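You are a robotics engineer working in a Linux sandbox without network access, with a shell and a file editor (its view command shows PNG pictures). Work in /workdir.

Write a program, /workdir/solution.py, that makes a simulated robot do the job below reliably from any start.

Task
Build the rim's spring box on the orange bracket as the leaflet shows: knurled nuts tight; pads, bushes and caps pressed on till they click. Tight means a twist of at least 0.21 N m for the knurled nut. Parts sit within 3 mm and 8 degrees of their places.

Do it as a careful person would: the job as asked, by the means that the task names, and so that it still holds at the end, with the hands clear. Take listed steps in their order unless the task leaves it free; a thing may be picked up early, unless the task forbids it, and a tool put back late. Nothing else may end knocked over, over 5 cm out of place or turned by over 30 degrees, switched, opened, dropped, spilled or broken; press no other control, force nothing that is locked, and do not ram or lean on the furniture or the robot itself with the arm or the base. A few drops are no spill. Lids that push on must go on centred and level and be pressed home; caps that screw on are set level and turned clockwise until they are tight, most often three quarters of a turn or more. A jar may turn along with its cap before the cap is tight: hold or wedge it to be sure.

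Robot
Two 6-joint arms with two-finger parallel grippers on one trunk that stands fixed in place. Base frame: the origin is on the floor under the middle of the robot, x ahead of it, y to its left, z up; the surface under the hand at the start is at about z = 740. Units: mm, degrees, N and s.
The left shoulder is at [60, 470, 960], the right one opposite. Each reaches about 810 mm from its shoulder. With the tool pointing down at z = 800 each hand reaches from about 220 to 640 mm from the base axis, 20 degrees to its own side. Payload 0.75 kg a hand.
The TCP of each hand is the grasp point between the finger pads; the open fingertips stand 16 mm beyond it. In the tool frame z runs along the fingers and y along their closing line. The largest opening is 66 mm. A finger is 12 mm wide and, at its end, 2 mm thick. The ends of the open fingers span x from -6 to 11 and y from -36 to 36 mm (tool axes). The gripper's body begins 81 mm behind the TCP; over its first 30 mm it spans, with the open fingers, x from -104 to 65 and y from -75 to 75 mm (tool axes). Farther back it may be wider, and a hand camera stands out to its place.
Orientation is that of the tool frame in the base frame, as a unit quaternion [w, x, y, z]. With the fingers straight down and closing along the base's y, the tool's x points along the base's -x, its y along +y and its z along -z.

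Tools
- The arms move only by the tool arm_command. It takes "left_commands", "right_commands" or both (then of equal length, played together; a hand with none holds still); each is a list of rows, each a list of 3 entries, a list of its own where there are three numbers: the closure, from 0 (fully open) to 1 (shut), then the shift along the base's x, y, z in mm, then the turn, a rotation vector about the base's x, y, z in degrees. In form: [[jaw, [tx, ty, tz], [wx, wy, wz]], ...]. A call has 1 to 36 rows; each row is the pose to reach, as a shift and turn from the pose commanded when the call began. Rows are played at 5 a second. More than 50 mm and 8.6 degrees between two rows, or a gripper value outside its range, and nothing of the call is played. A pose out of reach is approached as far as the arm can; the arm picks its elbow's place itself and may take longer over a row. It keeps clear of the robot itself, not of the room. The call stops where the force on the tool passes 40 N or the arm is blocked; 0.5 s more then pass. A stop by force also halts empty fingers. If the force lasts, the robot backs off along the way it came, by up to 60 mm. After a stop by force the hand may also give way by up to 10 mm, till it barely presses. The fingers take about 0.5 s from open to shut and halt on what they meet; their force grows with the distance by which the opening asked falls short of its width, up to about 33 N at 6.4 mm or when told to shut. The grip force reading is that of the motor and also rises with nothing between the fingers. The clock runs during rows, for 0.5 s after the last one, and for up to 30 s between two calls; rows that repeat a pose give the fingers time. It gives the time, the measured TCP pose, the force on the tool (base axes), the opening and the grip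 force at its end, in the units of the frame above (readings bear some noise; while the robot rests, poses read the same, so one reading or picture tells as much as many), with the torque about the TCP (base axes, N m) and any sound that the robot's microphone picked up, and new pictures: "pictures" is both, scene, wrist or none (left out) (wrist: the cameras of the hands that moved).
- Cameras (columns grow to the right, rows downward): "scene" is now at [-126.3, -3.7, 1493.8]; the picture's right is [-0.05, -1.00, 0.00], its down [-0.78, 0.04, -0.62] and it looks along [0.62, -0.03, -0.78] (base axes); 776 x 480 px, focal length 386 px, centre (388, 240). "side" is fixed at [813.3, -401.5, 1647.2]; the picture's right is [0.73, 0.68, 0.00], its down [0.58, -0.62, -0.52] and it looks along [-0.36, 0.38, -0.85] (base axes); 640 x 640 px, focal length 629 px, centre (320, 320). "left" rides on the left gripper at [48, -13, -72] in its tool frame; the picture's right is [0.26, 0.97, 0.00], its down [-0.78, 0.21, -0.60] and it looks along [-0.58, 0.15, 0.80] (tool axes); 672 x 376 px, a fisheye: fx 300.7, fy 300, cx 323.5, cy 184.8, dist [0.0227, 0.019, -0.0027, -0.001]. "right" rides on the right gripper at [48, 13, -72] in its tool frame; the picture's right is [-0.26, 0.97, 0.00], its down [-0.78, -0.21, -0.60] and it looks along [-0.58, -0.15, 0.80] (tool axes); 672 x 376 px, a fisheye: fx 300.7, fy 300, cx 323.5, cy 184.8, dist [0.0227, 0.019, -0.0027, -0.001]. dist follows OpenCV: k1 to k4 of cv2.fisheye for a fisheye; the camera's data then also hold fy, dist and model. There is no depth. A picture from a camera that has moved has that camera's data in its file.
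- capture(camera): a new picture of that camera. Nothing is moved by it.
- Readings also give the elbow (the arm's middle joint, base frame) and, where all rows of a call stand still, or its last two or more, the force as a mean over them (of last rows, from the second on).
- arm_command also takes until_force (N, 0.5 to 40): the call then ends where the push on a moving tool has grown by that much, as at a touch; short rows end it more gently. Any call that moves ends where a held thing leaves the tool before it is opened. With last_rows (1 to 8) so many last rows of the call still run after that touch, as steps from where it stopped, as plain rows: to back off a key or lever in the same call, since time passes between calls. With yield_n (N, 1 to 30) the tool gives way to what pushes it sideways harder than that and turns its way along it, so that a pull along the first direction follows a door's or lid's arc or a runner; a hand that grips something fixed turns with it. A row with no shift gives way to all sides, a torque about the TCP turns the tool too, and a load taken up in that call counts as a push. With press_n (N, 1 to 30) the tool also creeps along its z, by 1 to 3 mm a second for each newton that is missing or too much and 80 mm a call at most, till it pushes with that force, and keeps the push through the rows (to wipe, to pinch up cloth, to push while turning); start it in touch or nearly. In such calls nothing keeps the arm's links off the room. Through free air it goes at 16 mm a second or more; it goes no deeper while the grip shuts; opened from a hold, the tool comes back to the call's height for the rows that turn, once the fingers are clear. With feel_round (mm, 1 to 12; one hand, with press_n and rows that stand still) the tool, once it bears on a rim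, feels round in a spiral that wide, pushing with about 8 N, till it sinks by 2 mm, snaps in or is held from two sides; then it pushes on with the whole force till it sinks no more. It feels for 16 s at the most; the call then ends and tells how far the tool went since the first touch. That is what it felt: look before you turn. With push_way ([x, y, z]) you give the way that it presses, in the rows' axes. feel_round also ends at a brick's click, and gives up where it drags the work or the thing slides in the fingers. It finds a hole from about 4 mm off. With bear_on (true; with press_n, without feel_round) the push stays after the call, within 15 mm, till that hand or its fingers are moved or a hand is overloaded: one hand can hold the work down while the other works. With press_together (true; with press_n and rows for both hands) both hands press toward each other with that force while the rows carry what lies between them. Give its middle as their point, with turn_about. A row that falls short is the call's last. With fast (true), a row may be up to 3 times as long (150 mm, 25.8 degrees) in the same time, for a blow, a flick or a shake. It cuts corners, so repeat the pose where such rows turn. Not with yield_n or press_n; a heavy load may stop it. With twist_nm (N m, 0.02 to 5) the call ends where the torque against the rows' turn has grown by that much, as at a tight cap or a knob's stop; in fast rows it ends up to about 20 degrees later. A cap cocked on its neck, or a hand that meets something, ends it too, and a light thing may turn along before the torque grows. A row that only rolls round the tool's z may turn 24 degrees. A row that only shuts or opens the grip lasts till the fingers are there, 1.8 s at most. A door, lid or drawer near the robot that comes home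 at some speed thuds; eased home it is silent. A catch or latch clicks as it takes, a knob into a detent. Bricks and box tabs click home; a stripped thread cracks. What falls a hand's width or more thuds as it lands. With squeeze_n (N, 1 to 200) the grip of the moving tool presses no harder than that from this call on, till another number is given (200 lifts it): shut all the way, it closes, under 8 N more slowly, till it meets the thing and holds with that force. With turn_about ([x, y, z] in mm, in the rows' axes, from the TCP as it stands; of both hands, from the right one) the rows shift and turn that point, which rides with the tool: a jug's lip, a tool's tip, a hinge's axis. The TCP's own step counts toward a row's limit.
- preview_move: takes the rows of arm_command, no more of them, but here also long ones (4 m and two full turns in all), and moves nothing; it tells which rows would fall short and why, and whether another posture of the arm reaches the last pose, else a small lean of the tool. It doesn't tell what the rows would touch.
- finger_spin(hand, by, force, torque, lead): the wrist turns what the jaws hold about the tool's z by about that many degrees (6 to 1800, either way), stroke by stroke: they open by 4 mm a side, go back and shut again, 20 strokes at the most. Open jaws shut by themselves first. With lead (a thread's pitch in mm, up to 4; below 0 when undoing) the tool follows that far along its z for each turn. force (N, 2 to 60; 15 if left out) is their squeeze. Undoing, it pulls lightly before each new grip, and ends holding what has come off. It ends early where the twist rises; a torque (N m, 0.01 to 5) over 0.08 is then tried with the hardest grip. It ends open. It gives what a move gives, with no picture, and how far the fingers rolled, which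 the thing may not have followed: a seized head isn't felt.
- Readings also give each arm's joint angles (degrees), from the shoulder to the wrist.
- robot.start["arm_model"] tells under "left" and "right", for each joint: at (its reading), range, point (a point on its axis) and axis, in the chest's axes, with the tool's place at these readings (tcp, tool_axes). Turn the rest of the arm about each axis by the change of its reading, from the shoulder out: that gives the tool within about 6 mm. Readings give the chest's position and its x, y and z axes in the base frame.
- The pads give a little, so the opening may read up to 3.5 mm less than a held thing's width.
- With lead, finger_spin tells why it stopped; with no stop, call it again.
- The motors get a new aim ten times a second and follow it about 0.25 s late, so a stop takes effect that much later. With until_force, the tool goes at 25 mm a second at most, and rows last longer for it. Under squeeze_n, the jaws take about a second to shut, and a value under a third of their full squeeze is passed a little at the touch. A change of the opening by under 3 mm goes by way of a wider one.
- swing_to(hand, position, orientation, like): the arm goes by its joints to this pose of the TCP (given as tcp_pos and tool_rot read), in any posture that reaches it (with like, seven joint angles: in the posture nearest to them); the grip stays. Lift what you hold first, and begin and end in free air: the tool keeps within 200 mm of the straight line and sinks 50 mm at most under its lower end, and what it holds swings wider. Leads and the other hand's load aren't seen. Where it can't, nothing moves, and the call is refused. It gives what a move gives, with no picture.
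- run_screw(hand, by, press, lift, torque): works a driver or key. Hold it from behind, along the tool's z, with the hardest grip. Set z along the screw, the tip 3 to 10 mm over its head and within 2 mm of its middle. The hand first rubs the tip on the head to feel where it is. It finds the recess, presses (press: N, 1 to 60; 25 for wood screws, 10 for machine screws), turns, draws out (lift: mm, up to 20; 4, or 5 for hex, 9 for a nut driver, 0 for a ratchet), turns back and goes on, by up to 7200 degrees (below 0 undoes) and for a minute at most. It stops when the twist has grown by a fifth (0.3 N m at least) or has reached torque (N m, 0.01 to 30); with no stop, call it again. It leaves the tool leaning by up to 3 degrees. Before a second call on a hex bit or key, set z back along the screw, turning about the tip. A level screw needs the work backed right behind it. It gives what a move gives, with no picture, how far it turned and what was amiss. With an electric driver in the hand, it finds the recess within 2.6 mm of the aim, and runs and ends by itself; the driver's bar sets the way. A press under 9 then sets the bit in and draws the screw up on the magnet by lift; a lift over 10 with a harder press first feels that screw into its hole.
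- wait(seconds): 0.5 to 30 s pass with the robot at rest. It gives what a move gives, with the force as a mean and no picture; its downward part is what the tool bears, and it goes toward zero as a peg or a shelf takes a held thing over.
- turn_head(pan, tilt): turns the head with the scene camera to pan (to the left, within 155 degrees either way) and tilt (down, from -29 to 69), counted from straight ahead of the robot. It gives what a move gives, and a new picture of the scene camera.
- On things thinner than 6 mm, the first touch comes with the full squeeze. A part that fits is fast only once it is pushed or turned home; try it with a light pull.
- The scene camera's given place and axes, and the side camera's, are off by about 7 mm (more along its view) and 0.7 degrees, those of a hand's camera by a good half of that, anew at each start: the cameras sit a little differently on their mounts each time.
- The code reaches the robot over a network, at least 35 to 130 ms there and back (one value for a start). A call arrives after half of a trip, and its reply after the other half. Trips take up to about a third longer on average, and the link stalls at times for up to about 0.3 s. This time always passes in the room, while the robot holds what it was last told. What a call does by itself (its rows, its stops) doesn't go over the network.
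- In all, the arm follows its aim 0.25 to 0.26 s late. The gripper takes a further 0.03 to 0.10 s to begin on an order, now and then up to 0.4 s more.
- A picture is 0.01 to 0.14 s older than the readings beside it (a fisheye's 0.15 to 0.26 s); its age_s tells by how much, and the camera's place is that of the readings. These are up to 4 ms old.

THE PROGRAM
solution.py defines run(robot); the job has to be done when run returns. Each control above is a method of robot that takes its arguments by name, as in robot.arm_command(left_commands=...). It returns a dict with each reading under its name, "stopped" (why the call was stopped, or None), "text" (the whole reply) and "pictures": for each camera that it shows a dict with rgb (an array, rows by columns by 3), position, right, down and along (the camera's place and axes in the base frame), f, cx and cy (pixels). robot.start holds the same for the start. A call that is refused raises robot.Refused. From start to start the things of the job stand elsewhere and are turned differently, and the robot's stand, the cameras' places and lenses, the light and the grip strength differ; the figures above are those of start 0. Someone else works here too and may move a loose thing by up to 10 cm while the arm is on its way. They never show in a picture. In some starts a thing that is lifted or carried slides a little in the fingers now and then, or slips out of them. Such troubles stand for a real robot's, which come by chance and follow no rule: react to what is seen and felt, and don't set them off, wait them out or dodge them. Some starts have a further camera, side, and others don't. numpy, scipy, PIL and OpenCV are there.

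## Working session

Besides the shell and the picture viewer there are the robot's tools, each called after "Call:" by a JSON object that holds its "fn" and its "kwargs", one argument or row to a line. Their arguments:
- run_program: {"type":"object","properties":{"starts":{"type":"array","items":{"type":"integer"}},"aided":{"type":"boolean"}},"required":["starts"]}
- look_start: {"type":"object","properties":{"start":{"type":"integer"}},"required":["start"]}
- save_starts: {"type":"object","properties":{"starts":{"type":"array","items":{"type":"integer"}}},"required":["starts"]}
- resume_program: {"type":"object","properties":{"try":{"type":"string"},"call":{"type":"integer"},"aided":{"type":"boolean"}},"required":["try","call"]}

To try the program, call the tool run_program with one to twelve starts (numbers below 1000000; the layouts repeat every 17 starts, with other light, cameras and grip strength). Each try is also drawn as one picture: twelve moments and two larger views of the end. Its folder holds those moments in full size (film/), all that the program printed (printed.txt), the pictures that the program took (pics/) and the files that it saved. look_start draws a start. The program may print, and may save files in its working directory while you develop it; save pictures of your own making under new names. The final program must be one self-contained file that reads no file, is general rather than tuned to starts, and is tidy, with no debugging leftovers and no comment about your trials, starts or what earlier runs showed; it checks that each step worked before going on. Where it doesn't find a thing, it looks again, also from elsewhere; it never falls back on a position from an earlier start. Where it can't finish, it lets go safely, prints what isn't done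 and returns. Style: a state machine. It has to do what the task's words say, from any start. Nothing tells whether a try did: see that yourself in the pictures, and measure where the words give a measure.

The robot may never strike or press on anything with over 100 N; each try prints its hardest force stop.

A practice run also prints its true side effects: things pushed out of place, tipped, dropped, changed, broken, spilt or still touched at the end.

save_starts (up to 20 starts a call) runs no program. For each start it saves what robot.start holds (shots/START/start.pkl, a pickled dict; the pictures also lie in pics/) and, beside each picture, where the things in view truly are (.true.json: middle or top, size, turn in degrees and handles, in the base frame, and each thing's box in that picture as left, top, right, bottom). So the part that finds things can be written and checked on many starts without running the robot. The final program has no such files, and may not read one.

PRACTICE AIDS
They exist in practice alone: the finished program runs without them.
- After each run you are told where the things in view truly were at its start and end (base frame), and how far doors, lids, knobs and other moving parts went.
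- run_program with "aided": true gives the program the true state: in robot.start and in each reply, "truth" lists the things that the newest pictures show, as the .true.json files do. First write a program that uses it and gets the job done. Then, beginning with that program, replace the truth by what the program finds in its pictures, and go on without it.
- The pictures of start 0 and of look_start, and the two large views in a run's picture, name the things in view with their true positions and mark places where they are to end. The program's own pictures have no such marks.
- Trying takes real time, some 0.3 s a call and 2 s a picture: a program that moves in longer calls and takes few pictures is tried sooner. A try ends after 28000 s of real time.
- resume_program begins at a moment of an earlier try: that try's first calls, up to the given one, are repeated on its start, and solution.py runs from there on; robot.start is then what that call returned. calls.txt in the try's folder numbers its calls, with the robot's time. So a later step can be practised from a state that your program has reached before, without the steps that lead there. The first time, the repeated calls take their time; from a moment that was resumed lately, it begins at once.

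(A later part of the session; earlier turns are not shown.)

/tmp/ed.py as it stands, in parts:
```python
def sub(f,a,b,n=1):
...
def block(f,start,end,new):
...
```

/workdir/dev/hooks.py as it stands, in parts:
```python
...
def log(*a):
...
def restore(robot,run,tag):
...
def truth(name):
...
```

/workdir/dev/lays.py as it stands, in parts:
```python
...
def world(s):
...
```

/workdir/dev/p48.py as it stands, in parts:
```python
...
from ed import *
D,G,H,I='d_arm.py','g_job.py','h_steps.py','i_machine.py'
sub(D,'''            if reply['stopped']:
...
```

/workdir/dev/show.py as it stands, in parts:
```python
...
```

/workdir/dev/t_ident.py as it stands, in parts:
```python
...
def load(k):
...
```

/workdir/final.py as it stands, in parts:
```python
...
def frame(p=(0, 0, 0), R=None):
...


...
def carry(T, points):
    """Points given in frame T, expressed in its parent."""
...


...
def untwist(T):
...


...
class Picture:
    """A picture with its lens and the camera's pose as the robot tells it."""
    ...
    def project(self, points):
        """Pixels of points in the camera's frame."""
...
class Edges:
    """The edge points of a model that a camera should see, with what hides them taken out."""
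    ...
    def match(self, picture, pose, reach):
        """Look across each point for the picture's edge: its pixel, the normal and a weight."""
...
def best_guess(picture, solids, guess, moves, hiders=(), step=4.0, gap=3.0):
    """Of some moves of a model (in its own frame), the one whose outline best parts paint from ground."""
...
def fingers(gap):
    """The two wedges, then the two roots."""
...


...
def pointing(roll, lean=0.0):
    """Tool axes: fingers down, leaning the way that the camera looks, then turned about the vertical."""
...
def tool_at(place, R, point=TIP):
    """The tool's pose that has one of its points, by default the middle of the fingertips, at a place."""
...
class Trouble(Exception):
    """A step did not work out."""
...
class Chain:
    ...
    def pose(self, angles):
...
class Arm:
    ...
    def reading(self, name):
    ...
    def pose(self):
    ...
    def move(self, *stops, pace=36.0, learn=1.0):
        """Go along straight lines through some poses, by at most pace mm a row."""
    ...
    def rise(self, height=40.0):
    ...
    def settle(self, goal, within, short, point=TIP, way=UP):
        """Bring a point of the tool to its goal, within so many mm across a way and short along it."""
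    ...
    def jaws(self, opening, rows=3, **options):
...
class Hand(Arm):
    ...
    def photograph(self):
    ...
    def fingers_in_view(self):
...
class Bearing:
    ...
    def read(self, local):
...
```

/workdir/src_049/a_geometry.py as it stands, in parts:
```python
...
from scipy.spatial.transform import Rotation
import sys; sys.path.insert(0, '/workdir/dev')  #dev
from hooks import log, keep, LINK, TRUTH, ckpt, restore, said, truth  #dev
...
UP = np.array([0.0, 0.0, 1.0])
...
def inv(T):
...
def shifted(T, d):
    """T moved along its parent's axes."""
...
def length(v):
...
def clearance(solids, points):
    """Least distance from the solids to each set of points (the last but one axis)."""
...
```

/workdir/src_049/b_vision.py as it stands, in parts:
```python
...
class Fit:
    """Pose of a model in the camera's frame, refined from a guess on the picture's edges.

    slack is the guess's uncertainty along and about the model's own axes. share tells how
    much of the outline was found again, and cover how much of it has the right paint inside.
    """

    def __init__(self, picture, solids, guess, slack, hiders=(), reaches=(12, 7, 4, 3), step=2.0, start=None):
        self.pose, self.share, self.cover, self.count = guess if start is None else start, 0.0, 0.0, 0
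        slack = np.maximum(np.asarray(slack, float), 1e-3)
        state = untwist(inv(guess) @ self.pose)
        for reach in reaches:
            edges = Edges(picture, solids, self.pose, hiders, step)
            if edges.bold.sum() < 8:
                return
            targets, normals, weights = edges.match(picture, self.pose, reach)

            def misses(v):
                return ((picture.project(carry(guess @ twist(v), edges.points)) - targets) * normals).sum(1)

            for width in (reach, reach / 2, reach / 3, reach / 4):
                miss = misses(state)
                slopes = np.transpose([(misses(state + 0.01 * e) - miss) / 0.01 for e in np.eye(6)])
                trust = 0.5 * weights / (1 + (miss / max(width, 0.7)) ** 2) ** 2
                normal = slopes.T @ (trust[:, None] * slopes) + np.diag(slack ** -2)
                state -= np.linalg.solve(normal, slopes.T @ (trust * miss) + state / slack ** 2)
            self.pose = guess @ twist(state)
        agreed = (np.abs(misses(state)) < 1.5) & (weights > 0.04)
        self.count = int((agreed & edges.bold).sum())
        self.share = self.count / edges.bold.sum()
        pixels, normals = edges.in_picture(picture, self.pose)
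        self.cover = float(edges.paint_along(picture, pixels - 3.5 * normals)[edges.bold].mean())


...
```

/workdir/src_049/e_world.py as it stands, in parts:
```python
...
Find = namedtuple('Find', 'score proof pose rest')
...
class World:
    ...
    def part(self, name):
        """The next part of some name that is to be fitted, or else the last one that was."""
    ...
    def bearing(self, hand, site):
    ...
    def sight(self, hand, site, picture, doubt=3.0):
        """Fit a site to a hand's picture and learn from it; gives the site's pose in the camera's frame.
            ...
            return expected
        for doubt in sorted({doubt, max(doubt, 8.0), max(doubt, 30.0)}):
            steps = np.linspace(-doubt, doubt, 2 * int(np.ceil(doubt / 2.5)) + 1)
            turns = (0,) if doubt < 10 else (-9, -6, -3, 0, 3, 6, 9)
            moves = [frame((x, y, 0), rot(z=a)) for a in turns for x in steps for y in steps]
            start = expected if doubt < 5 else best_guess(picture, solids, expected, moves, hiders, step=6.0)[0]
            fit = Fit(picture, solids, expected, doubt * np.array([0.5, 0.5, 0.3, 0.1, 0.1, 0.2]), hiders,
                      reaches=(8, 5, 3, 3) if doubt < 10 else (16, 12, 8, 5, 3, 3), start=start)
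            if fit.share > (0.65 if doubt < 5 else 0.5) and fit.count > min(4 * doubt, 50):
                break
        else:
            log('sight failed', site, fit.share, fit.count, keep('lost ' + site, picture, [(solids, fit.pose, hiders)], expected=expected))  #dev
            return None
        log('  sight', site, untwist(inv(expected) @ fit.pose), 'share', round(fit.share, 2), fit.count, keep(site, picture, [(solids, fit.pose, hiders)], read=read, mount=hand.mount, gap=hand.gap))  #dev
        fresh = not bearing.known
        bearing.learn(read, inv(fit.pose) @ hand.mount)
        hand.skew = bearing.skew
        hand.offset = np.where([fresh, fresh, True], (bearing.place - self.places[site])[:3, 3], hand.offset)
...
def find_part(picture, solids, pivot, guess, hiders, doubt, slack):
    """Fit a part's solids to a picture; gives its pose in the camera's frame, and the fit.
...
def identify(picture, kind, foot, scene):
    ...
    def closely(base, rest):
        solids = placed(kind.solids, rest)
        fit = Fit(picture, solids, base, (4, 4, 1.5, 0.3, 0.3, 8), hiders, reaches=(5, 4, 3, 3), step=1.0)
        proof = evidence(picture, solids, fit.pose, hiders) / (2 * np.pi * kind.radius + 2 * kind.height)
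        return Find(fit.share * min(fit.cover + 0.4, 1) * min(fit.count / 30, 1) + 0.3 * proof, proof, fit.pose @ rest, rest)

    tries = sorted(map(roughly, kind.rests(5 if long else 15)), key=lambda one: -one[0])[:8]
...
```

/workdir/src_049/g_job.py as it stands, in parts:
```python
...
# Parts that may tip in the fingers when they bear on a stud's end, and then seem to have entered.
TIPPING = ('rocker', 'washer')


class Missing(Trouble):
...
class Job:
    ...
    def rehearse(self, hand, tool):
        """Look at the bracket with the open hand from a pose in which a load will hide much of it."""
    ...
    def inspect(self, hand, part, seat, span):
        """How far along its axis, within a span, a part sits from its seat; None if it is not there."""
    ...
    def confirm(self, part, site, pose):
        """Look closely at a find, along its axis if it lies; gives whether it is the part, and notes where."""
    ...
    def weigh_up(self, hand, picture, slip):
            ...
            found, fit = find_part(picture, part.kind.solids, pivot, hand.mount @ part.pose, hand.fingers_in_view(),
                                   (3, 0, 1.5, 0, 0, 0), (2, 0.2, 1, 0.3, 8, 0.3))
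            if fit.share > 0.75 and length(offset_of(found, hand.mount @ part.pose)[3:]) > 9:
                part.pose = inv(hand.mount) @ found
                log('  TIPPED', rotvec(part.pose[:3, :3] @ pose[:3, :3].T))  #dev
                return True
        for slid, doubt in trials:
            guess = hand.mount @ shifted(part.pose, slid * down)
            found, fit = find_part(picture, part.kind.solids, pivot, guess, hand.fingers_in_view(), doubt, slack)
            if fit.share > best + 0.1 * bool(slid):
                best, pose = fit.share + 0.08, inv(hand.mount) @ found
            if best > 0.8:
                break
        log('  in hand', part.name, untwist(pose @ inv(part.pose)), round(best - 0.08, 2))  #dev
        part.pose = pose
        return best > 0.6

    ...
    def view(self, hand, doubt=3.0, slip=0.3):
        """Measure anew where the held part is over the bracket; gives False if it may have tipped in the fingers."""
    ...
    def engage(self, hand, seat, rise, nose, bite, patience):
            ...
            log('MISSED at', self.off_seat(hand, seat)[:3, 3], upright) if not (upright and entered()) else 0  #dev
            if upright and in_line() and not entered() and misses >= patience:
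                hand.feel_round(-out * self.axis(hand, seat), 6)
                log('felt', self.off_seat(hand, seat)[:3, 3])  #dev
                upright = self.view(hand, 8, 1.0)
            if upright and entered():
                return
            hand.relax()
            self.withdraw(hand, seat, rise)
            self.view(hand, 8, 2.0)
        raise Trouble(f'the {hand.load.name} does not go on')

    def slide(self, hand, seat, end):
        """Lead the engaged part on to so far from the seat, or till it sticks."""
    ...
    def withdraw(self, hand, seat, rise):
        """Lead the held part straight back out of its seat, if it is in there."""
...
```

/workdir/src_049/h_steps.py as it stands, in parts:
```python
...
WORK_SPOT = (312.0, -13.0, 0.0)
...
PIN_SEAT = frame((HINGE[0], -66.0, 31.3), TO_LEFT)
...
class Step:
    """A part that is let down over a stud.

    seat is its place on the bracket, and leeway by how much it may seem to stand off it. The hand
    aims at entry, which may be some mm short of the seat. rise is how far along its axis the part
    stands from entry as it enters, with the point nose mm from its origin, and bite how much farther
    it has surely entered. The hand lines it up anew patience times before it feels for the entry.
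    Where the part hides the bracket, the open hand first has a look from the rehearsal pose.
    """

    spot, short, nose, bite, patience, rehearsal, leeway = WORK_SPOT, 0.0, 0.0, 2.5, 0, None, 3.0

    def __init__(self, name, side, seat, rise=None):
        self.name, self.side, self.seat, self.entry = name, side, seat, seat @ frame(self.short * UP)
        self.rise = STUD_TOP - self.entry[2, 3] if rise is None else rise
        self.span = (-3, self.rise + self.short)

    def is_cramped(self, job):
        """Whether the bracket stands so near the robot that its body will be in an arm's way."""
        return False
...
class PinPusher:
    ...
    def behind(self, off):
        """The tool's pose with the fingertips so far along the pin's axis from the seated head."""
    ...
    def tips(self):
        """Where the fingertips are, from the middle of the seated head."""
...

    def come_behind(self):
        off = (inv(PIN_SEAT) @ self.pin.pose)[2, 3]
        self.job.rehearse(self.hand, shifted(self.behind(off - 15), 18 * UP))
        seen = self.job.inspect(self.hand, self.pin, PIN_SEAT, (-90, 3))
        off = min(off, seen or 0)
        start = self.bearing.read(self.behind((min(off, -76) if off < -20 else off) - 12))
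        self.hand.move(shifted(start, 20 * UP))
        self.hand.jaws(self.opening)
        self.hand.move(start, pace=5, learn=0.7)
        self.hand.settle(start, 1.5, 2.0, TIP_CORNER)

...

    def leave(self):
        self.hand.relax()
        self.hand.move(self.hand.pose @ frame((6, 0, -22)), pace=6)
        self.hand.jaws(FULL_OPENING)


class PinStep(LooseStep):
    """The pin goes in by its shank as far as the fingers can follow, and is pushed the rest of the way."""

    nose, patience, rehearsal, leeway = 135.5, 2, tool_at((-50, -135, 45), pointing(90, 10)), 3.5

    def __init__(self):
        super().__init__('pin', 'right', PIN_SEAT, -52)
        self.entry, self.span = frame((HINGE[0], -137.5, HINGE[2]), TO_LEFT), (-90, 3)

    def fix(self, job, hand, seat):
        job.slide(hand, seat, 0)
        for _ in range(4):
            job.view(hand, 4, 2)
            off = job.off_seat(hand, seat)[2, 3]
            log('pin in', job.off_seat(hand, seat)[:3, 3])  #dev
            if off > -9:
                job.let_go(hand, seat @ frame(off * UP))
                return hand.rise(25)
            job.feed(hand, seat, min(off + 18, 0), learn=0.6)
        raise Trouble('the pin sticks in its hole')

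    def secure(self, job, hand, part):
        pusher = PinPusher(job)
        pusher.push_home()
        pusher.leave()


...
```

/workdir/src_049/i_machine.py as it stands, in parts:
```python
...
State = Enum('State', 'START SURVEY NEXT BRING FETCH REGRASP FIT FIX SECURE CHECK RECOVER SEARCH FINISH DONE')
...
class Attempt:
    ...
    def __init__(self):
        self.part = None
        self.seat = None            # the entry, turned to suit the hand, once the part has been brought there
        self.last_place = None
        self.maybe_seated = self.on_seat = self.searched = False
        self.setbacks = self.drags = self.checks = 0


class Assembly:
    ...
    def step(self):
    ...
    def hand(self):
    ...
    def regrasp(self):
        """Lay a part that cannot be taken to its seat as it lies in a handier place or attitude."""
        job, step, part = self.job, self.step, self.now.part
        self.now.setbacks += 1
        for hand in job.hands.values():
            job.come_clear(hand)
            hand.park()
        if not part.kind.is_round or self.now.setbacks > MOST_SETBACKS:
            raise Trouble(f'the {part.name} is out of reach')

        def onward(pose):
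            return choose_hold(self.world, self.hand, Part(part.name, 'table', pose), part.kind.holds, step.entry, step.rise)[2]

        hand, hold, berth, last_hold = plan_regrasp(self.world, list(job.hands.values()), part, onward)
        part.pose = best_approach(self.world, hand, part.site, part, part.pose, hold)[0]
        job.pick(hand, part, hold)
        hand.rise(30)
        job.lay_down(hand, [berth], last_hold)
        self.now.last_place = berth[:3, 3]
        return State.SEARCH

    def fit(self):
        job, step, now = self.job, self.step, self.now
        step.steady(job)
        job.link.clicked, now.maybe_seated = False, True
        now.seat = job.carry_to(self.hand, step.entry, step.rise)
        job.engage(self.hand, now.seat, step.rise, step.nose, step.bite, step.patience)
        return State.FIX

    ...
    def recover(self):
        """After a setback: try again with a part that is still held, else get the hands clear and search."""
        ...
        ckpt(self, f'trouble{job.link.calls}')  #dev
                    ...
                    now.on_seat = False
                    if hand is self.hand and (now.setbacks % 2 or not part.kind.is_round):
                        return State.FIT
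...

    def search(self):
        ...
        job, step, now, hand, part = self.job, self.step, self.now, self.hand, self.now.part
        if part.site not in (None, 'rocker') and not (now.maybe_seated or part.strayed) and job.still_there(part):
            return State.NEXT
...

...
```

```bash
cd /workdir; ls runs/04[789]*/v*lost*.pkl; cat > dev/t_lost.py <<'E'
import sys,glob,pickle,re; sys.path.insert(0,'/workdir/src')
from e_world import *
for f in sorted(glob.glob('/workdir/runs/04[789]*/v*lost*.pkl')):
    d=pickle.load(open(f,'rb')); pic=Picture(d['data'],d['gains']); solids,pose,hiders=d['items'][0]; expected=d['expected']
    out=[]
    for doubt in (3,8,30):
        steps = np.linspace(-doubt, doubt, 2 * int(np.ceil(doubt / 2.5)) + 1)
        turns = (0,) if doubt < 10 else (-9, -6, -3, 0, 3, 6, 9)
        moves = [frame((x, y, 0), rot(z=a)) for a in turns for x in steps for y in steps]
        start = expected if doubt < 5 else best_guess(pic, solids, expected, moves, hiders, step=6.0)[0]
        fit = Fit(pic, solids, expected, doubt * np.array([0.5, 0.5, 0.3, 0.1, 0.1, 0.2]), hiders, reaches=(8, 5, 3, 3) if doubt < 10 else (16, 12, 8, 5, 3, 3), start=start)
        e=Edges(pic,solids,fit.pose,hiders,2.0)
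        if len(e.points)==0: out.append('none'); continue
        t,n,w=e.match(pic,fit.pose,3); m=((pic.project(carry(fit.pose,e.points))-t)*n).sum(1); ok=(abs(m)<1.5)&(w>0.04)
        out.append('%s s%.2f n%d all %d/%d'%(untwist(inv(expected)@fit.pose)[[0,1,2,5]].round(1),fit.share,fit.count,ok.sum(),len(ok)))
    print(f[14:],' | '.join(out))
E
python3 dev/t_lost.py;  W=170 ./L 049_start200 'CKPT 5 ' 'play|settle| part ' | sed -n '/SECURE pin/,/CKPT 6/p' | head -70
```

```text
runs/047_start21/v100_lost_rocker.pkl
runs/047_start23/v347_lost_bracket.pkl
runs/047_start28/v198_lost_left_tray.pkl
runs/047_start28/v200_lost_left_tray.pkl
runs/047_start28/v202_lost_left_tray.pkl
runs/048_start107/v101_lost_rocker.pkl
runs/048_start107/v177_lost_left_tray.pkl
runs/048_start107/v179_lost_left_tray.pkl
runs/048_start111/v148_lost_bracket.pkl
runs/048_start114/v351_lost_right_tray.pkl
runs/048_start114/v363_lost_bracket.pkl
runs/049_start202/v138_lost_bracket.pkl
runs/049_start202/v147_lost_bracket.pkl
runs/049_start211/v139_lost_bracket.pkl
runs/049_start211/v159_lost_bracket.pkl
047_start21/v100_lost_rocker.pkl [0. 0. 0. 0.] s0.01 n1 all 5/411 | [-1.7 -0.3 -0.2 -0.1] s0.01 n2 all 11/410 | [ 25.  -26.3  14.6  -6.7] s0.11 n19 all 33/442
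047_start23/v347_lost_bracket.pkl none | none | none
047_start28/v198_lost_left_tray.pkl none | none | none
047_start28/v200_lost_left_tray.pkl [0. 0. 0. 0.] s0.00 n0 all 0/25 | none | none
047_start28/v202_lost_left_tray.pkl [0. 0. 0. 0.] s0.00 n0 all 0/13 | [0. 0. 0. 0.] s0.00 n0 all 0/13 | [0. 0. 0. 0.] s0.00 n0 all 0/13
048_start107/v101_lost_rocker.pkl [-0.3  0.  -0.  -0. ] s0.12 n23 all 27/438 | [-7.7 -1.4 -0.  -0.3] s0.03 n5 all 16/396 | [ 25.2 -35.    1.9   4.8] s0.24 n45 all 67/473
048_start107/v177_lost_left_tray.pkl [-0.  0.  0. -0.] s0.01 n4 all 4/485 | [-0.1  0.3  0.1 -0. ] s0.01 n4 all 4/486 | [-34.7   5.9  -3.5 -16.2] s0.13 n45 all 45/456
048_start107/v179_lost_left_tray.pkl [-0.3  0.1  0.   0. ] s0.02 n7 all 12/644 | [ 4.8 -0.6  0.7 -0.5] s0.02 n10 all 14/633 | [ 0.7 -1.1 -0.3 -6.7] s0.03 n13 all 17/561
048_start111/v148_lost_bracket.pkl [-0.  -0.1 -0.2  0.2] s0.64 n29 all 129/183 | [-0.4 -0.2 -0.1  0.6] s0.66 n29 all 121/181 | [ 0.1  0.5 -0.4  0.4] s0.58 n26 all 123/183
048_start114/v351_lost_right_tray.pkl none | none | none
048_start114/v363_lost_bracket.pkl none | none | none
049_start202/v138_lost_bracket.pkl [-0.2  0.8  0.2 -0.4] s0.67 n29 all 188/247 | [-0.2  1.2 -0.  -0.6] s0.66 n29 all 186/248 | [-0.6  0.1  0.4 -0.6] s0.66 n29 all 185/248
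049_start202/v147_lost_bracket.pkl [-0.1  0.3  0.2 -0.1] s0.54 n7 all 150/201 | [-0.3 -0.7  0.8 -0.2] s0.23 n3 all 149/199 | [-3.1 -1.6 -0.  -1.3] s0.67 n10 all 69/201
049_start211/v139_lost_bracket.pkl [ 0.6 -0.2 -0.   0. ] s0.79 n22 all 115/163 | [ 0.7 -0.2 -0.1 -0.1] s0.80 n24 all 113/163 | [ 0.8 -0.3  0.  -0.2] s0.80 n24 all 118/164
049_start211/v159_lost_bracket.pkl [-0.  -0.1  0.  -0.4] s0.50 n55 all 66/174 | [-1.3 -1.1 -0.7  0.5] s0.38 n44 all 51/180 | [-0.1 -0.1 -1.5  0.6] s0.36 n40 all 47/177
315 ==== SECURE pin
317 sight bracket [-1.5 -6.9 -6.5 -1.2 0.4 -0.3] share 0.87 571 v145_bracket
318 sight bracket [-0.3 0.9 1.7 0.1 -0.1 0.1] share 0.86 576 v146_bracket
318 INSPECT pin [-1.6 0.2 -79.6 0.1 0.5 0.] 0.76 0.66 
328 sight bracket [-0.6 -1.5 -2.9 -0. 0. -1.2] share 0.78 111 v153_bracket
330 sight bracket [1.1 2.6 -0.4 -0.6 -0.7 0.1] share 0.8 102 v154_bracket
330 push pin [1.6 2.6 -79.2] [-2.3, -2.8, 1.9] 
332 sight bracket [0.7 0.8 0.4 -0.3 -0. 0.1] share 0.83 141 v155_bracket
332 push pin [-0. 4.6 -62.8] [-2.8, -3.7, 2.3] 
334 sight bracket [-0.7 -1. 0.4 -0.1 0.4 0.6] share 0.74 187 v156_bracket
334 push pin [-3.1 4.2 -42.5] [-1.9, -3.0, 3.0] 
336 sight bracket [-1. 0. 1.8 1.2 0.6 0.6] share 0.71 223 v157_bracket
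336 push pin [-4.1 4.4 -19.7] [-3.1, -3.8, 2.2] 
338 sight bracket [0.2 0.2 0.3 0.1 0.1 0.1] share 0.78 270 v158_bracket
338 push pin [-5.6 6.5 -0.5] [-3.1, -7.7, 3.1] 
343 sight bracket [1.3 -1.6 -2.9 -0.5 -0.3 -0.9] share 0.83 547 v159_bracket
344 sight bracket [-0.8 1.1 1. 0.1 -0.1 0.2] share 0.83 549 v160_bracket
344 INSPECT pin [0.6 -0. -0.9 -0. -0. 0.] 0.8 0.85 
353 sight bracket [-1.8 -0.8 -1.9 0. -0.2 1.1] share 0.54 68 v167_bracket
355 sight bracket [1.2 0.8 0. -0.6 0.1 -0.9] share 0.83 116 v168_bracket
355 push pin [1.3 4. -70.8] [-0.9, -3.2, 1.8] 
357 sight bracket [0.6 0.5 0.3 -0.3 0. -0.2] share 0.77 162 v169_bracket
357 push pin [-1.7 4.2 -51.4] [-2.1, -3.4, 0.9] 
359 sight bracket [-0.1 0.5 1.2 0.8 -0. 0.1] share 0.74 204 v170_bracket
359 push pin [-3.2 2.7 -29.5] [-2.4, -2.9, 1.0] 
361 sight bracket [-0.4 0.8 1. 0.5 0.2 0.2] share 0.78 263 v171_bracket
361 push pin [-5.4 5.2 -7.] [-2.8, -3.7, 2.3] 
363 sight bracket [0.3 1. -0.2 -0. 0. -0.5] share 0.75 255 v172_bracket
363 push pin [-4.8 8.1 -0.5] [-2.9, -9.5, 2.2] 
368 sight bracket [0.3 0.3 -2.1 -0.5 -0.2 -1.] share 0.84 554 v173_bracket
369 sight bracket [-0.1 0. 0.3 -0. 0. 0.1] share 0.83 550 v174_bracket
369 INSPECT pin [0.4 -0. -0.3 -0. 0. 0.] 0.89 0.79 
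378 sight bracket [-1.4 -0.5 -1.6 -0.1 -0.1 0.9] share 0.68 67 v181_bracket
380 sight bracket [0.9 2.8 1.4 -0.5 -0.3 -0.4] share 0.84 137 v182_bracket
380 push pin [3. 3.3 -66.7] [-0.5, 0.1, 1.9] 
382 sight bracket [0.2 -1.2 0.6 1. 0.6 -0.3] share 0.78 197 v183_bracket
382 push pin [-1.9 1.7 -42.5] [-2.2, -2.6, 2.6] 
384 sight bracket [-0.3 0.6 0.9 0.2 -0. 0.1] share 0.74 222 v184_bracket
384 push pin [-3.8 4.6 -19.4] [-1.8, -2.6, 2.0] 
386 sight bracket [0.2 0.4 -0.1 -0. 0.1 -0.1] share 0.74 251 v185_bracket
386 push pin [-4.6 8.1 -0.3] [-2.4, -9.6, 2.6] 
389 TROUBLE the pin does not go home
389 ==== RECOVER pin
389 CKPT trouble389 call 389
394 ==== SEARCH pin
396 sight bracket [4.5 6.2 1.1 0.4 -0.8 -1.6] share 0.95 469 v187_bracket
396 INSPECT pin [-0. 0. -3. -0. -0. 0.] 0.71 0.62 
396 ==== SECURE pin
398 sight bracket [-2.6 -2. -0.6 -0.4 0.6 0.1] share 0.94 552 v194_bracket
399 sight bracket [-0.2 0.2 0.3 -0. 0. 0.1] share 0.94 557 v195_bracket
399 INSPECT pin [0.1 0. -0.2 -0. 0. 0.] 0.75 0.56 
406 sight bracket [-1.1 -0.1 0.1 0.3 0.2 0.2] share 0.91 254 v202_bracket
408 sight bracket [0.3 0.6 0.6 0.1 -0. -0.] share 0.93 271 v203_bracket
408 push pin [1.7 3.3 -0.5] [-3.3, -8.4, 1.7] 
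411 ==== CHECK pin
413 sight bracket [1.2 -0.4 -0.4 -0.1 -0.1 -0.3] share 0.94 524 v204_bracket
413 INSPECT pin [0.1 0.1 -0.2 -0.1 0. 0.] 0.7 0.55 
413 ==== NEXT pin cap
413 CKPT 6 call 413
468 ==== SECURE pin cap
471 sight bracket [0.1 1.1 0. -0.1 0. -0.6] share 0.95 292 v233_bracket
474 ==== CHECK pin cap
476 sight bracket [1.4 2.4 -1.8 0. -0.2 -0.5] share 0.88 325 v234_bracket
476 INSPECT pin cap [0.2 -0. -0.4 0. 0.1 -0.] 1.0 0.99 
476 ==== NEXT cup
476 CKPT 7 call 476
476 ==== FETCH cup
479 sight left tray [-5.1 5. 3.3 1.9 3.1 -0.3] share 0.94 299 v236_left_tray
479 hold cup tool [0. 0. -42.] 4.0
481 sight left tray [-0.3 -0.4 0.4 -0.1 0.3 -0.] share 0.96 309 v237_left_tray
```

```bash
cd /workdir; for d in runs/04[89]*; do echo "$(basename $d): $(sed -n '/==== SECURE pin$/,/CKPT 6/p' $d/log.txt | grep -E 'push pin' | head -6| sed 's/^\[[^]]*\] *push pin//; s/  */ /g; s/\[ /[/g; s/\] \[\([^,]*\), \([^,]*\),.*/]f\2/' | tr '\n' ' ')"; done; python3 dev/show.py 049_start211 3 1.0 over 152 159 169
```

```text
048_start102:  [3.4 2.3 -66. ]f-3.3  [1. 2.8 -45.3]f-3.4  [1.5 2.3 -24.1]f-3.7  [1.2 2.7 -1.9]f-3.9  [2.8 5.4 -0.3]f-8.3 
048_start104:  [1.6 3. -68.8]f-3.2  [-0.7 2.8 -47.7]f-4.4  [-0.3 1.8 -27.9]f-4.4  [-1.6 1.7 -7.6]f-3.8  [1.3 5. -1.3]f-9.3  [2.7 4.3 -0.9]f-7.5 
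048_start105:  [1.5 4. -68.8]f-3.7  [0.6 4.2 -50.4]f-3.4  [-0.9 2.2 -30.1]f-2.9  [-1.8 3.3 -10.2]f-3.9  [-1.7 5.4 -0.5]f-8.3 
048_start107:  [1.7 0.9 -67.7]f-3.8  [-0.2 -0.6 -46.8]f-3.1  [1.2 0. -25.2]f-4.0  [1. 0.2 -4. ]f-3.3  [3. 3.6 -0.8]f-8.7 
048_start108:  [2.5 2.8 -66.2]f-3.4  [-0.7 0.8 -46.1]f-2.9  [0.8 0.2 -26.6]f-3.7  [-0.7 1.1 -5.9]f-4.0  [3.1 2.8 -1.2]f-7.7 
048_start110:  [0.9 0.5 -56.6]f-5.3  [1. 1.6 -39.8]f-3.7  [1.4 2.8 -24.2]f-8.7  [1.2 5. -14.1]f-11.5  [0.5 2.6 0.8]f-6.9  [-1.1 5.8 -40.9]f-3.9 
048_start111:  [0.3 1.9 -41.6]f-5.4  [3.5 2.6 -25. ]f-8.2  [9.5 2.6 -11.6]f-7.3  [2.7 1.4 -59.2]f-5.2  [3. 2.6 -41.9]f-4.6  [-0.5 2.7 -23.2]f-3.9 
048_start112:  [4.1 3. -72.3]f-3.2  [0.8 2.5 -48.3]f-3.3  [-1.8 1.3 -24.8]f-4.5  [-1.9 1.2 -2.4]f-3.5  [0.2 5.1 -0.5]f-10.7 
048_start114:  [1.7 1.7 -69.5]f-3.5  [-0.7 2.5 -50.8]f-4.3  [-1.9 3.1 -31.5]f-3.2  [-0.2 2. -12.6]f-3.9  [0.7 3.9 -1.4]f-7.0  [2.3 2.9 -1.2]f0.6 
048_start116:  [1.2 1.9 -71.4]f-3.7  [2.3 3.7 -50.3]f-3.3  [0.6 2.6 -30.3]f-3.8  [0.2 0. -10.2]f-3.9  [2.8 5.4 -1.4]f-9.4  [7.5 2. -0.5]f-3.1 
048_start117:  [1.3 3.4 -66.8]f-3.1  [-0.3 1.4 -46. ]f-3.3  [0.6 2.6 -25.3]f-3.5  [-0.8 2.7 -4.1]f-3.9  [1.7 4.3 -0.5]f-8.0 
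048_start118:  [2.7 2.4 -62.7]f-4.0  [0.4 1.2 -44.1]f-3.2  [1.7 1.4 -24.7]f-4.1  [-0.2 1.1 -5.3]f-3.0  [2.3 4.5 -1. ]f-7.8 
049_start200:  [1.6 2.6 -79.2]f-2.8  [-0. 4.6 -62.8]f-3.7  [-3.1 4.2 -42.5]f-3.0  [-4.1 4.4 -19.7]f-3.8  [-5.6 6.5 -0.5]f-7.7  [1.3 4. -70.8]f-3.2 
049_start201:  [2.2 1.7 -70.9]f-3.2  [0.1 1.7 -53. ]f-3.6  [-0. 2.2 -33.7]f-3.5  [0.7 1.5 -15. ]f-4.3  [3.2 3.9 -0.8]f-7.1 
049_start202: 
049_start203:  [2.5 3.9 -70.5]f-3.0  [2.3 2.6 -51.2]f-4.5  [1. 0.6 -30.4]f-3.5  [1. 0.8 -10.3]f-3.5  [2.8 3.9 -1.1]f-7.5 
049_start204:  [1.9 2.8 -68.6]f-4.0  [-2.1 0.8 -48.6]f-3.8  [-0.1 1.9 -28.3]f-3.9  [-1.5 1.7 -8.3]f-3.7  [-1.1 5.5 -1.1]f-7.2 
049_start205:  [1.7 2.8 -67.2]f-3.8  [-0.5 0.6 -46.7]f-4.1  [-0.3 1.8 -26.1]f-3.4  [-0.5 0.9 -4.7]f-4.0  [2.8 4.5 -0.5]f-8.6 
049_start206:  [2.6 2.2 -73.4]f-3.0  [2.4 3.5 -55.4]f-4.0  [-0.8 2.5 -34.4]f-3.9  [1. 2.7 -14.4]f-3.6  [2.5 5.9 -1.4]f-9.4  [5.2 4.6 -0.7]f-4.6 
049_start207:  [1.9 3.1 -69.8]f-5.0  [0.2 3. -50.7]f-5.5  [-0.5 3.3 -30.6]f-4.3  [-0.7 2.5 -10.5]f-4.6  [-0.4 5.4 -0.8]f-8.3 
049_start208:  [2.4 1.7 -71.5]f-3.2  [2.4 2.7 -53.3]f-4.5  [0.5 3.5 -32.4]f-4.1  [1.1 3.5 -12.3]f-3.9  [0.3 5. -0.6]f-8.2 
049_start209:  [1.7 -1.1 -71.5]f-3.3  [0.8 2. -52.5]f-2.4  [-0. 1.9 -32.3]f-3.7  [-0.1 0.3 -12.4]f-4.2  [1. 3.6 -1.1]f-8.5 
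049_start210:  [2.4 3.8 -70.9]f-3.9  [0.2 2.3 -49.7]f-2.4  [-0.7 1.7 -28. ]f-3.9  [-0.8 2.1 -6.2]f-3.1  [1.5 3.9 -1.5]f-10.5  [3.9 2.7 -1.7]f0.7 
049_start211:  [1.5 1.7 -74.7]f-3.9  [1.1 4.7 -55.1]f-2.9  [0.9 4.1 -36.7]f-2.1  [2.3 2.4 -18.7]f-4.1  [2.3 3.7 -2.6]f-5.5  [3.3 3.9 -2.6]f1.8 
```

View /workdir/m.png

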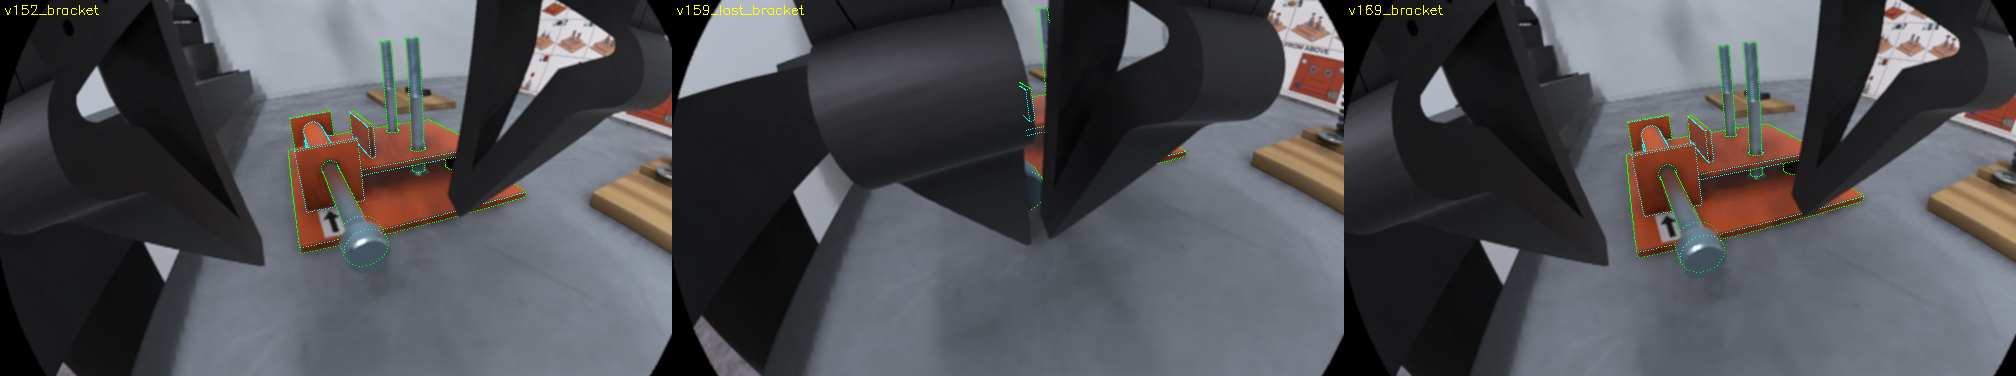

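```bash
cd /workdir; cat > /tmp/e3.py <<'E'
import sys; sys.path.insert(0,'/workdir/dev')
from ed import *
sub('b_vision.py','''    slack is the guess's uncertainty along and about the model's own axes. share tells how
    much of the outline was found again, and cover how much of it has the right paint inside.
''','''    slack is the guess's uncertainty along and about the model's own axes. share tells how much of
    the outline was found again, cover how much of it has the right paint inside, and backing how
    many of all the edges were found, inner ones too, if there are enough of them to go by.
''')
sub('b_vision.py','''        self.pose, self.share, self.cover, self.count = guess if start is None else start, 0.0, 0.0, 0
''','''        self.pose = guess if start is None else start
        self.share = self.cover = self.backing = self.count = 0
''')
sub('b_vision.py','''        self.share = self.count / edges.bold.sum()
''','''        self.share, self.backing = self.count / edges.bold.sum(), agreed.mean() * (agreed.sum() >= 100)
''')
sub('e_world.py','''            if fit.share > (0.65 if doubt < 5 else 0.5) and fit.count > min(4 * doubt, 50):
''','''            if fit.backing > 0.67 or (fit.share > (0.65 if doubt < 5 else 0.5) and fit.count > min(4 * doubt, 50)):
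''')
sub('e_world.py','''        return Find(fit.share * min(fit.cover + 0.4, 1) * min(fit.count / 30, 1) + 0.3 * proof, proof, fit.pose @ rest, rest)
''','''        score = fit.share ** (1 + long) * min(fit.cover + 0.4, 1) * min(fit.count / max(kind.height, 30), 1) + 0.3 * proof
        axis = carry(fit.pose @ rest, np.outer(np.linspace(0.2, 0.8, 9), kind.height * UP))
        return Find(score * (clearance(scene, axis) > -1.5), proof, fit.pose @ rest, rest)
''')
sub('g_job.py','''            found, fit = find_part(picture, part.kind.solids, pivot, guess, hand.fingers_in_view(), doubt, slack)
            if fit.share > best + 0.1 * bool(slid):
''','''            found, fit = find_part(picture, part.kind.solids, pivot, guess, hand.fingers_in_view(), doubt, slack)
            if part.name == 'pin' and (inv(hand.mount) @ found @ pivot)[2, 3] < (part.pose @ pivot)[2, 3]:
                # Its depth shows poorly, and it cannot have risen in the fingers.
                found, fit = find_part(picture, part.kind.solids, pivot, guess, hand.fingers_in_view(), LEVEL * doubt, LEVEL * slack)
            if fit.share > best + 0.1 * bool(slid):
''')
sub('g_job.py','''TIPPING = ('rocker', 'washer')
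''','''TIPPING = ('rocker', 'washer')
LEVEL = np.array([1, 1, 0, 1, 1, 1])
''')
sub('g_job.py','''            self.withdraw(hand, seat, rise)
            self.view(hand, 8, 2.0)
''','''            self.withdraw(hand, seat, rise)
            if seat[2, 2] < 0.9:
                hand.rise(15)
            self.view(hand, 8, 2.0)
''')
# pusher
block('h_steps.py','    def come_behind(self):','    def leave(self):','''    def glance(self):
        """Follow the bracket, in as far as it shows past the shut fingers."""
        if self.tips()[2] > -60:
            self.job.world.sight(self.hand, 'bracket', self.hand.photograph(), 8)

    def come_behind(self):
        off = (inv(PIN_SEAT) @ self.pin.pose)[2, 3]
        self.job.rehearse(self.hand, shifted(self.behind(off - 15), 18 * UP))
        seen = self.job.inspect(self.hand, self.pin, PIN_SEAT, (-90, 3))
        off = min(off, seen or 0)
        start = self.bearing.read(self.behind((min(off, -76) if off < -20 else off) - 12))
        self.hand.move(shifted(start, 20 * UP))
        self.hand.jaws(self.opening)
        self.hand.move(start, pace=5, learn=0.7)
        self.hand.settle(start, 1.5, 2.0, TIP_CORNER)

    def push_home(self):
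        """Push till the head stops, and stay there."""
        for _ in range(3):
            if self.hand.gap > self.opening + 3 or length(self.tips()) > 20:
                self.come_behind()
            self.glance()
            while self.tips()[2] < -1.2 and length(self.tips()[:2]) < 9:
                before = self.tips()[2]
                self.hand.move(self.bearing.read(self.behind(min(before + 18, 1.0))), pace=4, learn=0)
                self.glance()
                log('push pin', self.tips(), self.hand.reading('force'), truth('pin'))  #dev
                if self.tips()[2] - before < min(-0.4 * before, 6):
                    break
            if abs(self.tips()[2]) < 3 and length(self.tips()[:2]) < 10:
                self.pin.pose = PIN_SEAT
                return
            self.pin.pose = PIN_SEAT @ frame(min(self.tips()[2], 0) * UP)
            self.leave()
        raise Trouble('the pin does not go home')

''')
# retries with the part in hand, and a laid part is first looked for where it was laid
sub('h_steps.py','''    spot, short, nose, bite, patience, rehearsal, leeway = WORK_SPOT, 0.0, 0.0, 2.5, 0, None, 3.0
''','''    spot, short, nose, bite, patience, rehearsal, leeway, tries = WORK_SPOT, 0.0, 0.0, 2.5, 0, None, 3.0, 2
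''')
sub('h_steps.py','''    Where the part hides the bracket, the open hand first has a look from the rehearsal pose.
''','''    Where the part hides the bracket, the open hand first has a look from the rehearsal pose. After
    so many tries in one hold, the part is laid down and taken anew.
''')
sub('h_steps.py','''    nose, patience, rehearsal, leeway = 135.5, 2, tool_at((-50, -135, 45), pointing(90, 10)), 3.5
''','''    nose, patience, rehearsal, leeway, tries = 135.5, 2, tool_at((-50, -135, 45), pointing(90, 10)), 3.5, 4
''')
sub('i_machine.py','(now.setbacks % 2 or not part.kind.is_round)','(now.setbacks % step.tries or not part.kind.is_round)')
sub('i_machine.py','''                    now.maybe_seated = False
        if part and part.site:''','''                    now.maybe_seated, now.laid = False, True
        if part and part.site:''')
sub('i_machine.py','''        self.now.last_place = berth[:3, 3]
''','''        self.now.last_place, self.now.laid = berth[:3, 3], True
''')
sub('i_machine.py','self.maybe_seated = self.on_seat = self.searched = False','self.maybe_seated = self.on_seat = self.searched = self.laid = False')
sub('i_machine.py','''        if part.site not in (None, 'rocker') and not''','''        laid, now.laid = now.laid, False
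        if laid and job.confirm(part, part.site, part.pose):
            return State.NEXT
        if part.site not in (None, 'rocker') and not''')
E
python3 /tmp/e3.py; sed -n '/^def clearance/,/^$/p' src/a_geometry.py; ls dev; sed -n 298,314p runs/049_start202/calls.txt | cut -c1-120
```

```text
def clearance(solids, points):
    """Least distance from the solids to each set of points (the last but one axis)."""
    return np.min([s.distance(carry(inv(s.pose), points)).min(-1) for s in solids], 0)
__pycache__
base.py
bundle.py
driver1.py
driver2.py
driver3.py
ed.py
fing0.py
fing1.py
fing2.py
geo1.py
geo2.py
hooks.py
ident_ids.txt
kin.py
lays.py
p48.py
refit.py
rough.py
show.py
t_bias.py
t_body.py
t_body2.py
t_cap.py
t_corr.py
t_cover.py
t_end.py
t_entry.py
t_face.py
t_hold.py
t_ident.py
t_ident2.py
t_inhand.py
t_leads.py
t_locate.py
t_lost.py
t_pin.py
t_plan.py
t_rack.py
t_scale.py
t_slide.py
t_survey.py
t_tip.py
t_tow.py
tab.py
viz.py
zoom.py
zoompart.py
298 545.5 s arm_command
299 547.1 s arm_command
300 547.2 s capture
301 549.8 s arm_command
302 549.9 s capture
303 551.1 s arm_command
304 556.6 s arm_command
305 558.8 s arm_command
306 560.4 s arm_command
307 561.9 s arm_command
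308 564.1 s arm_command
309 565.3 s arm_command
310 567.6 s arm_command
311 569.5 s arm_command
312 571.7 s arm_command
313 575.8 s arm_command
314 576.9 s turn_head
```

```bash
cd /workdir; cp solution.py dev/driver_full.py; cat > solution.py <<'E'
import sys; sys.path.insert(0,'/workdir/src')
from i_machine import *
def run(robot):
    m=restore(robot,'049_start202','trouble300')
    m.now.laid=False; m.now.setbacks=4
    m.steps=m.steps[:1]
    m.run(State.RECOVER)
E
```

```text
(no output)
```

Call:
{"fn": "resume_program", "kwargs": {
  "try": "049_start202",
  "call": 300,
  "aided": true
}}

```text
start 202: the program ran to its end; ended at 1150 s after 113 calls; force stops 1, the hardest at 48 N; side effects: none; picture: runs/050_start202/film.png
truly, at the start (base frame, mm): rim bracket middle [576.0, 31.0, 794.0], turned -82.0 degrees; rocker plate middle [670.0, 260.0, 754.0], turned -81.0 degrees; hinge pin middle [674.0, -270.0, 770.0], turned 16.0 degrees; spring cup middle [472.0, 282.0, 757.0], turned -117.0 degrees; coil spring middle [495.0, -143.0, 774.0], turned -90.0 degrees; spring keeper middle [495.0, -243.0, 758.0], turned -90.0 degrees; keeper washer middle [442.0, -143.0, 761.0], turned -90.0 degrees; spring cup middle [449.0, 238.0, 757.0], turned -117.0 degrees; coil spring middle [495.0, -193.0, 774.0], turned -20.0 degrees; spring keeper middle [496.0, -293.0, 758.0], turned -90.0 degrees; keeper washer middle [442.0, -193.0, 761.0], turned -90.0 degrees; pin cap middle [641.0, -155.0, 770.0], turned 16.0 degrees; bump pad middle [449.0, 351.0, 760.0], turned -117.0 degrees; mounting bush middle [403.0, 262.0, 759.0], turned -117.0 degrees; knurled nut middle [442.0, -243.0, 758.0], turned -90.0 degrees; thread cap middle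 [390.0, -194.0, 759.0], turned -90.0 degrees
truly, at the end (base frame, mm): rim bracket middle [318.0, -2.0, 794.0], turned -89.0 degrees; rocker plate middle [303.0, 0.0, 811.0], turned -69.0 degrees; hinge pin middle [274.0, -311.0, 747.0], turned -59.0 degrees; spring cup middle [472.0, 282.0, 757.0], turned -117.0 degrees; coil spring middle [495.0, -143.0, 774.0], turned -90.0 degrees; spring keeper middle [495.0, -243.0, 758.0], turned -90.0 degrees; keeper washer middle [442.0, -143.0, 761.0], turned -90.0 degrees; spring cup middle [449.0, 238.0, 757.0], turned -117.0 degrees; coil spring middle [495.0, -193.0, 774.0], turned -20.0 degrees; spring keeper middle [496.0, -293.0, 758.0], turned -90.0 degrees; keeper washer middle [442.0, -193.0, 761.0], turned -90.0 degrees; pin cap middle [640.0, -155.0, 770.0], turned 9.0 degrees; bump pad middle [451.0, 351.0, 760.0], turned -122.0 degrees; mounting bush middle [367.0, -75.0, 751.0], turned -124.0 degrees; knurled nut middle [442.0, -243.0, 758.0], turned -90.0 degrees; thread cap middle [390.0, -194.0, 759.0], turned -90.0 degrees
Setback in FIT: the bracket is not where it was
Setback in FIT: the bracket is not where it was
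Setback in FIT: the bracket is not where it was
Setback in FIT: the bracket is not where it was
Setback in SEARCH: the pin is nowhere to be seen
Not done, since the pin is nowhere to be seen: pin
```

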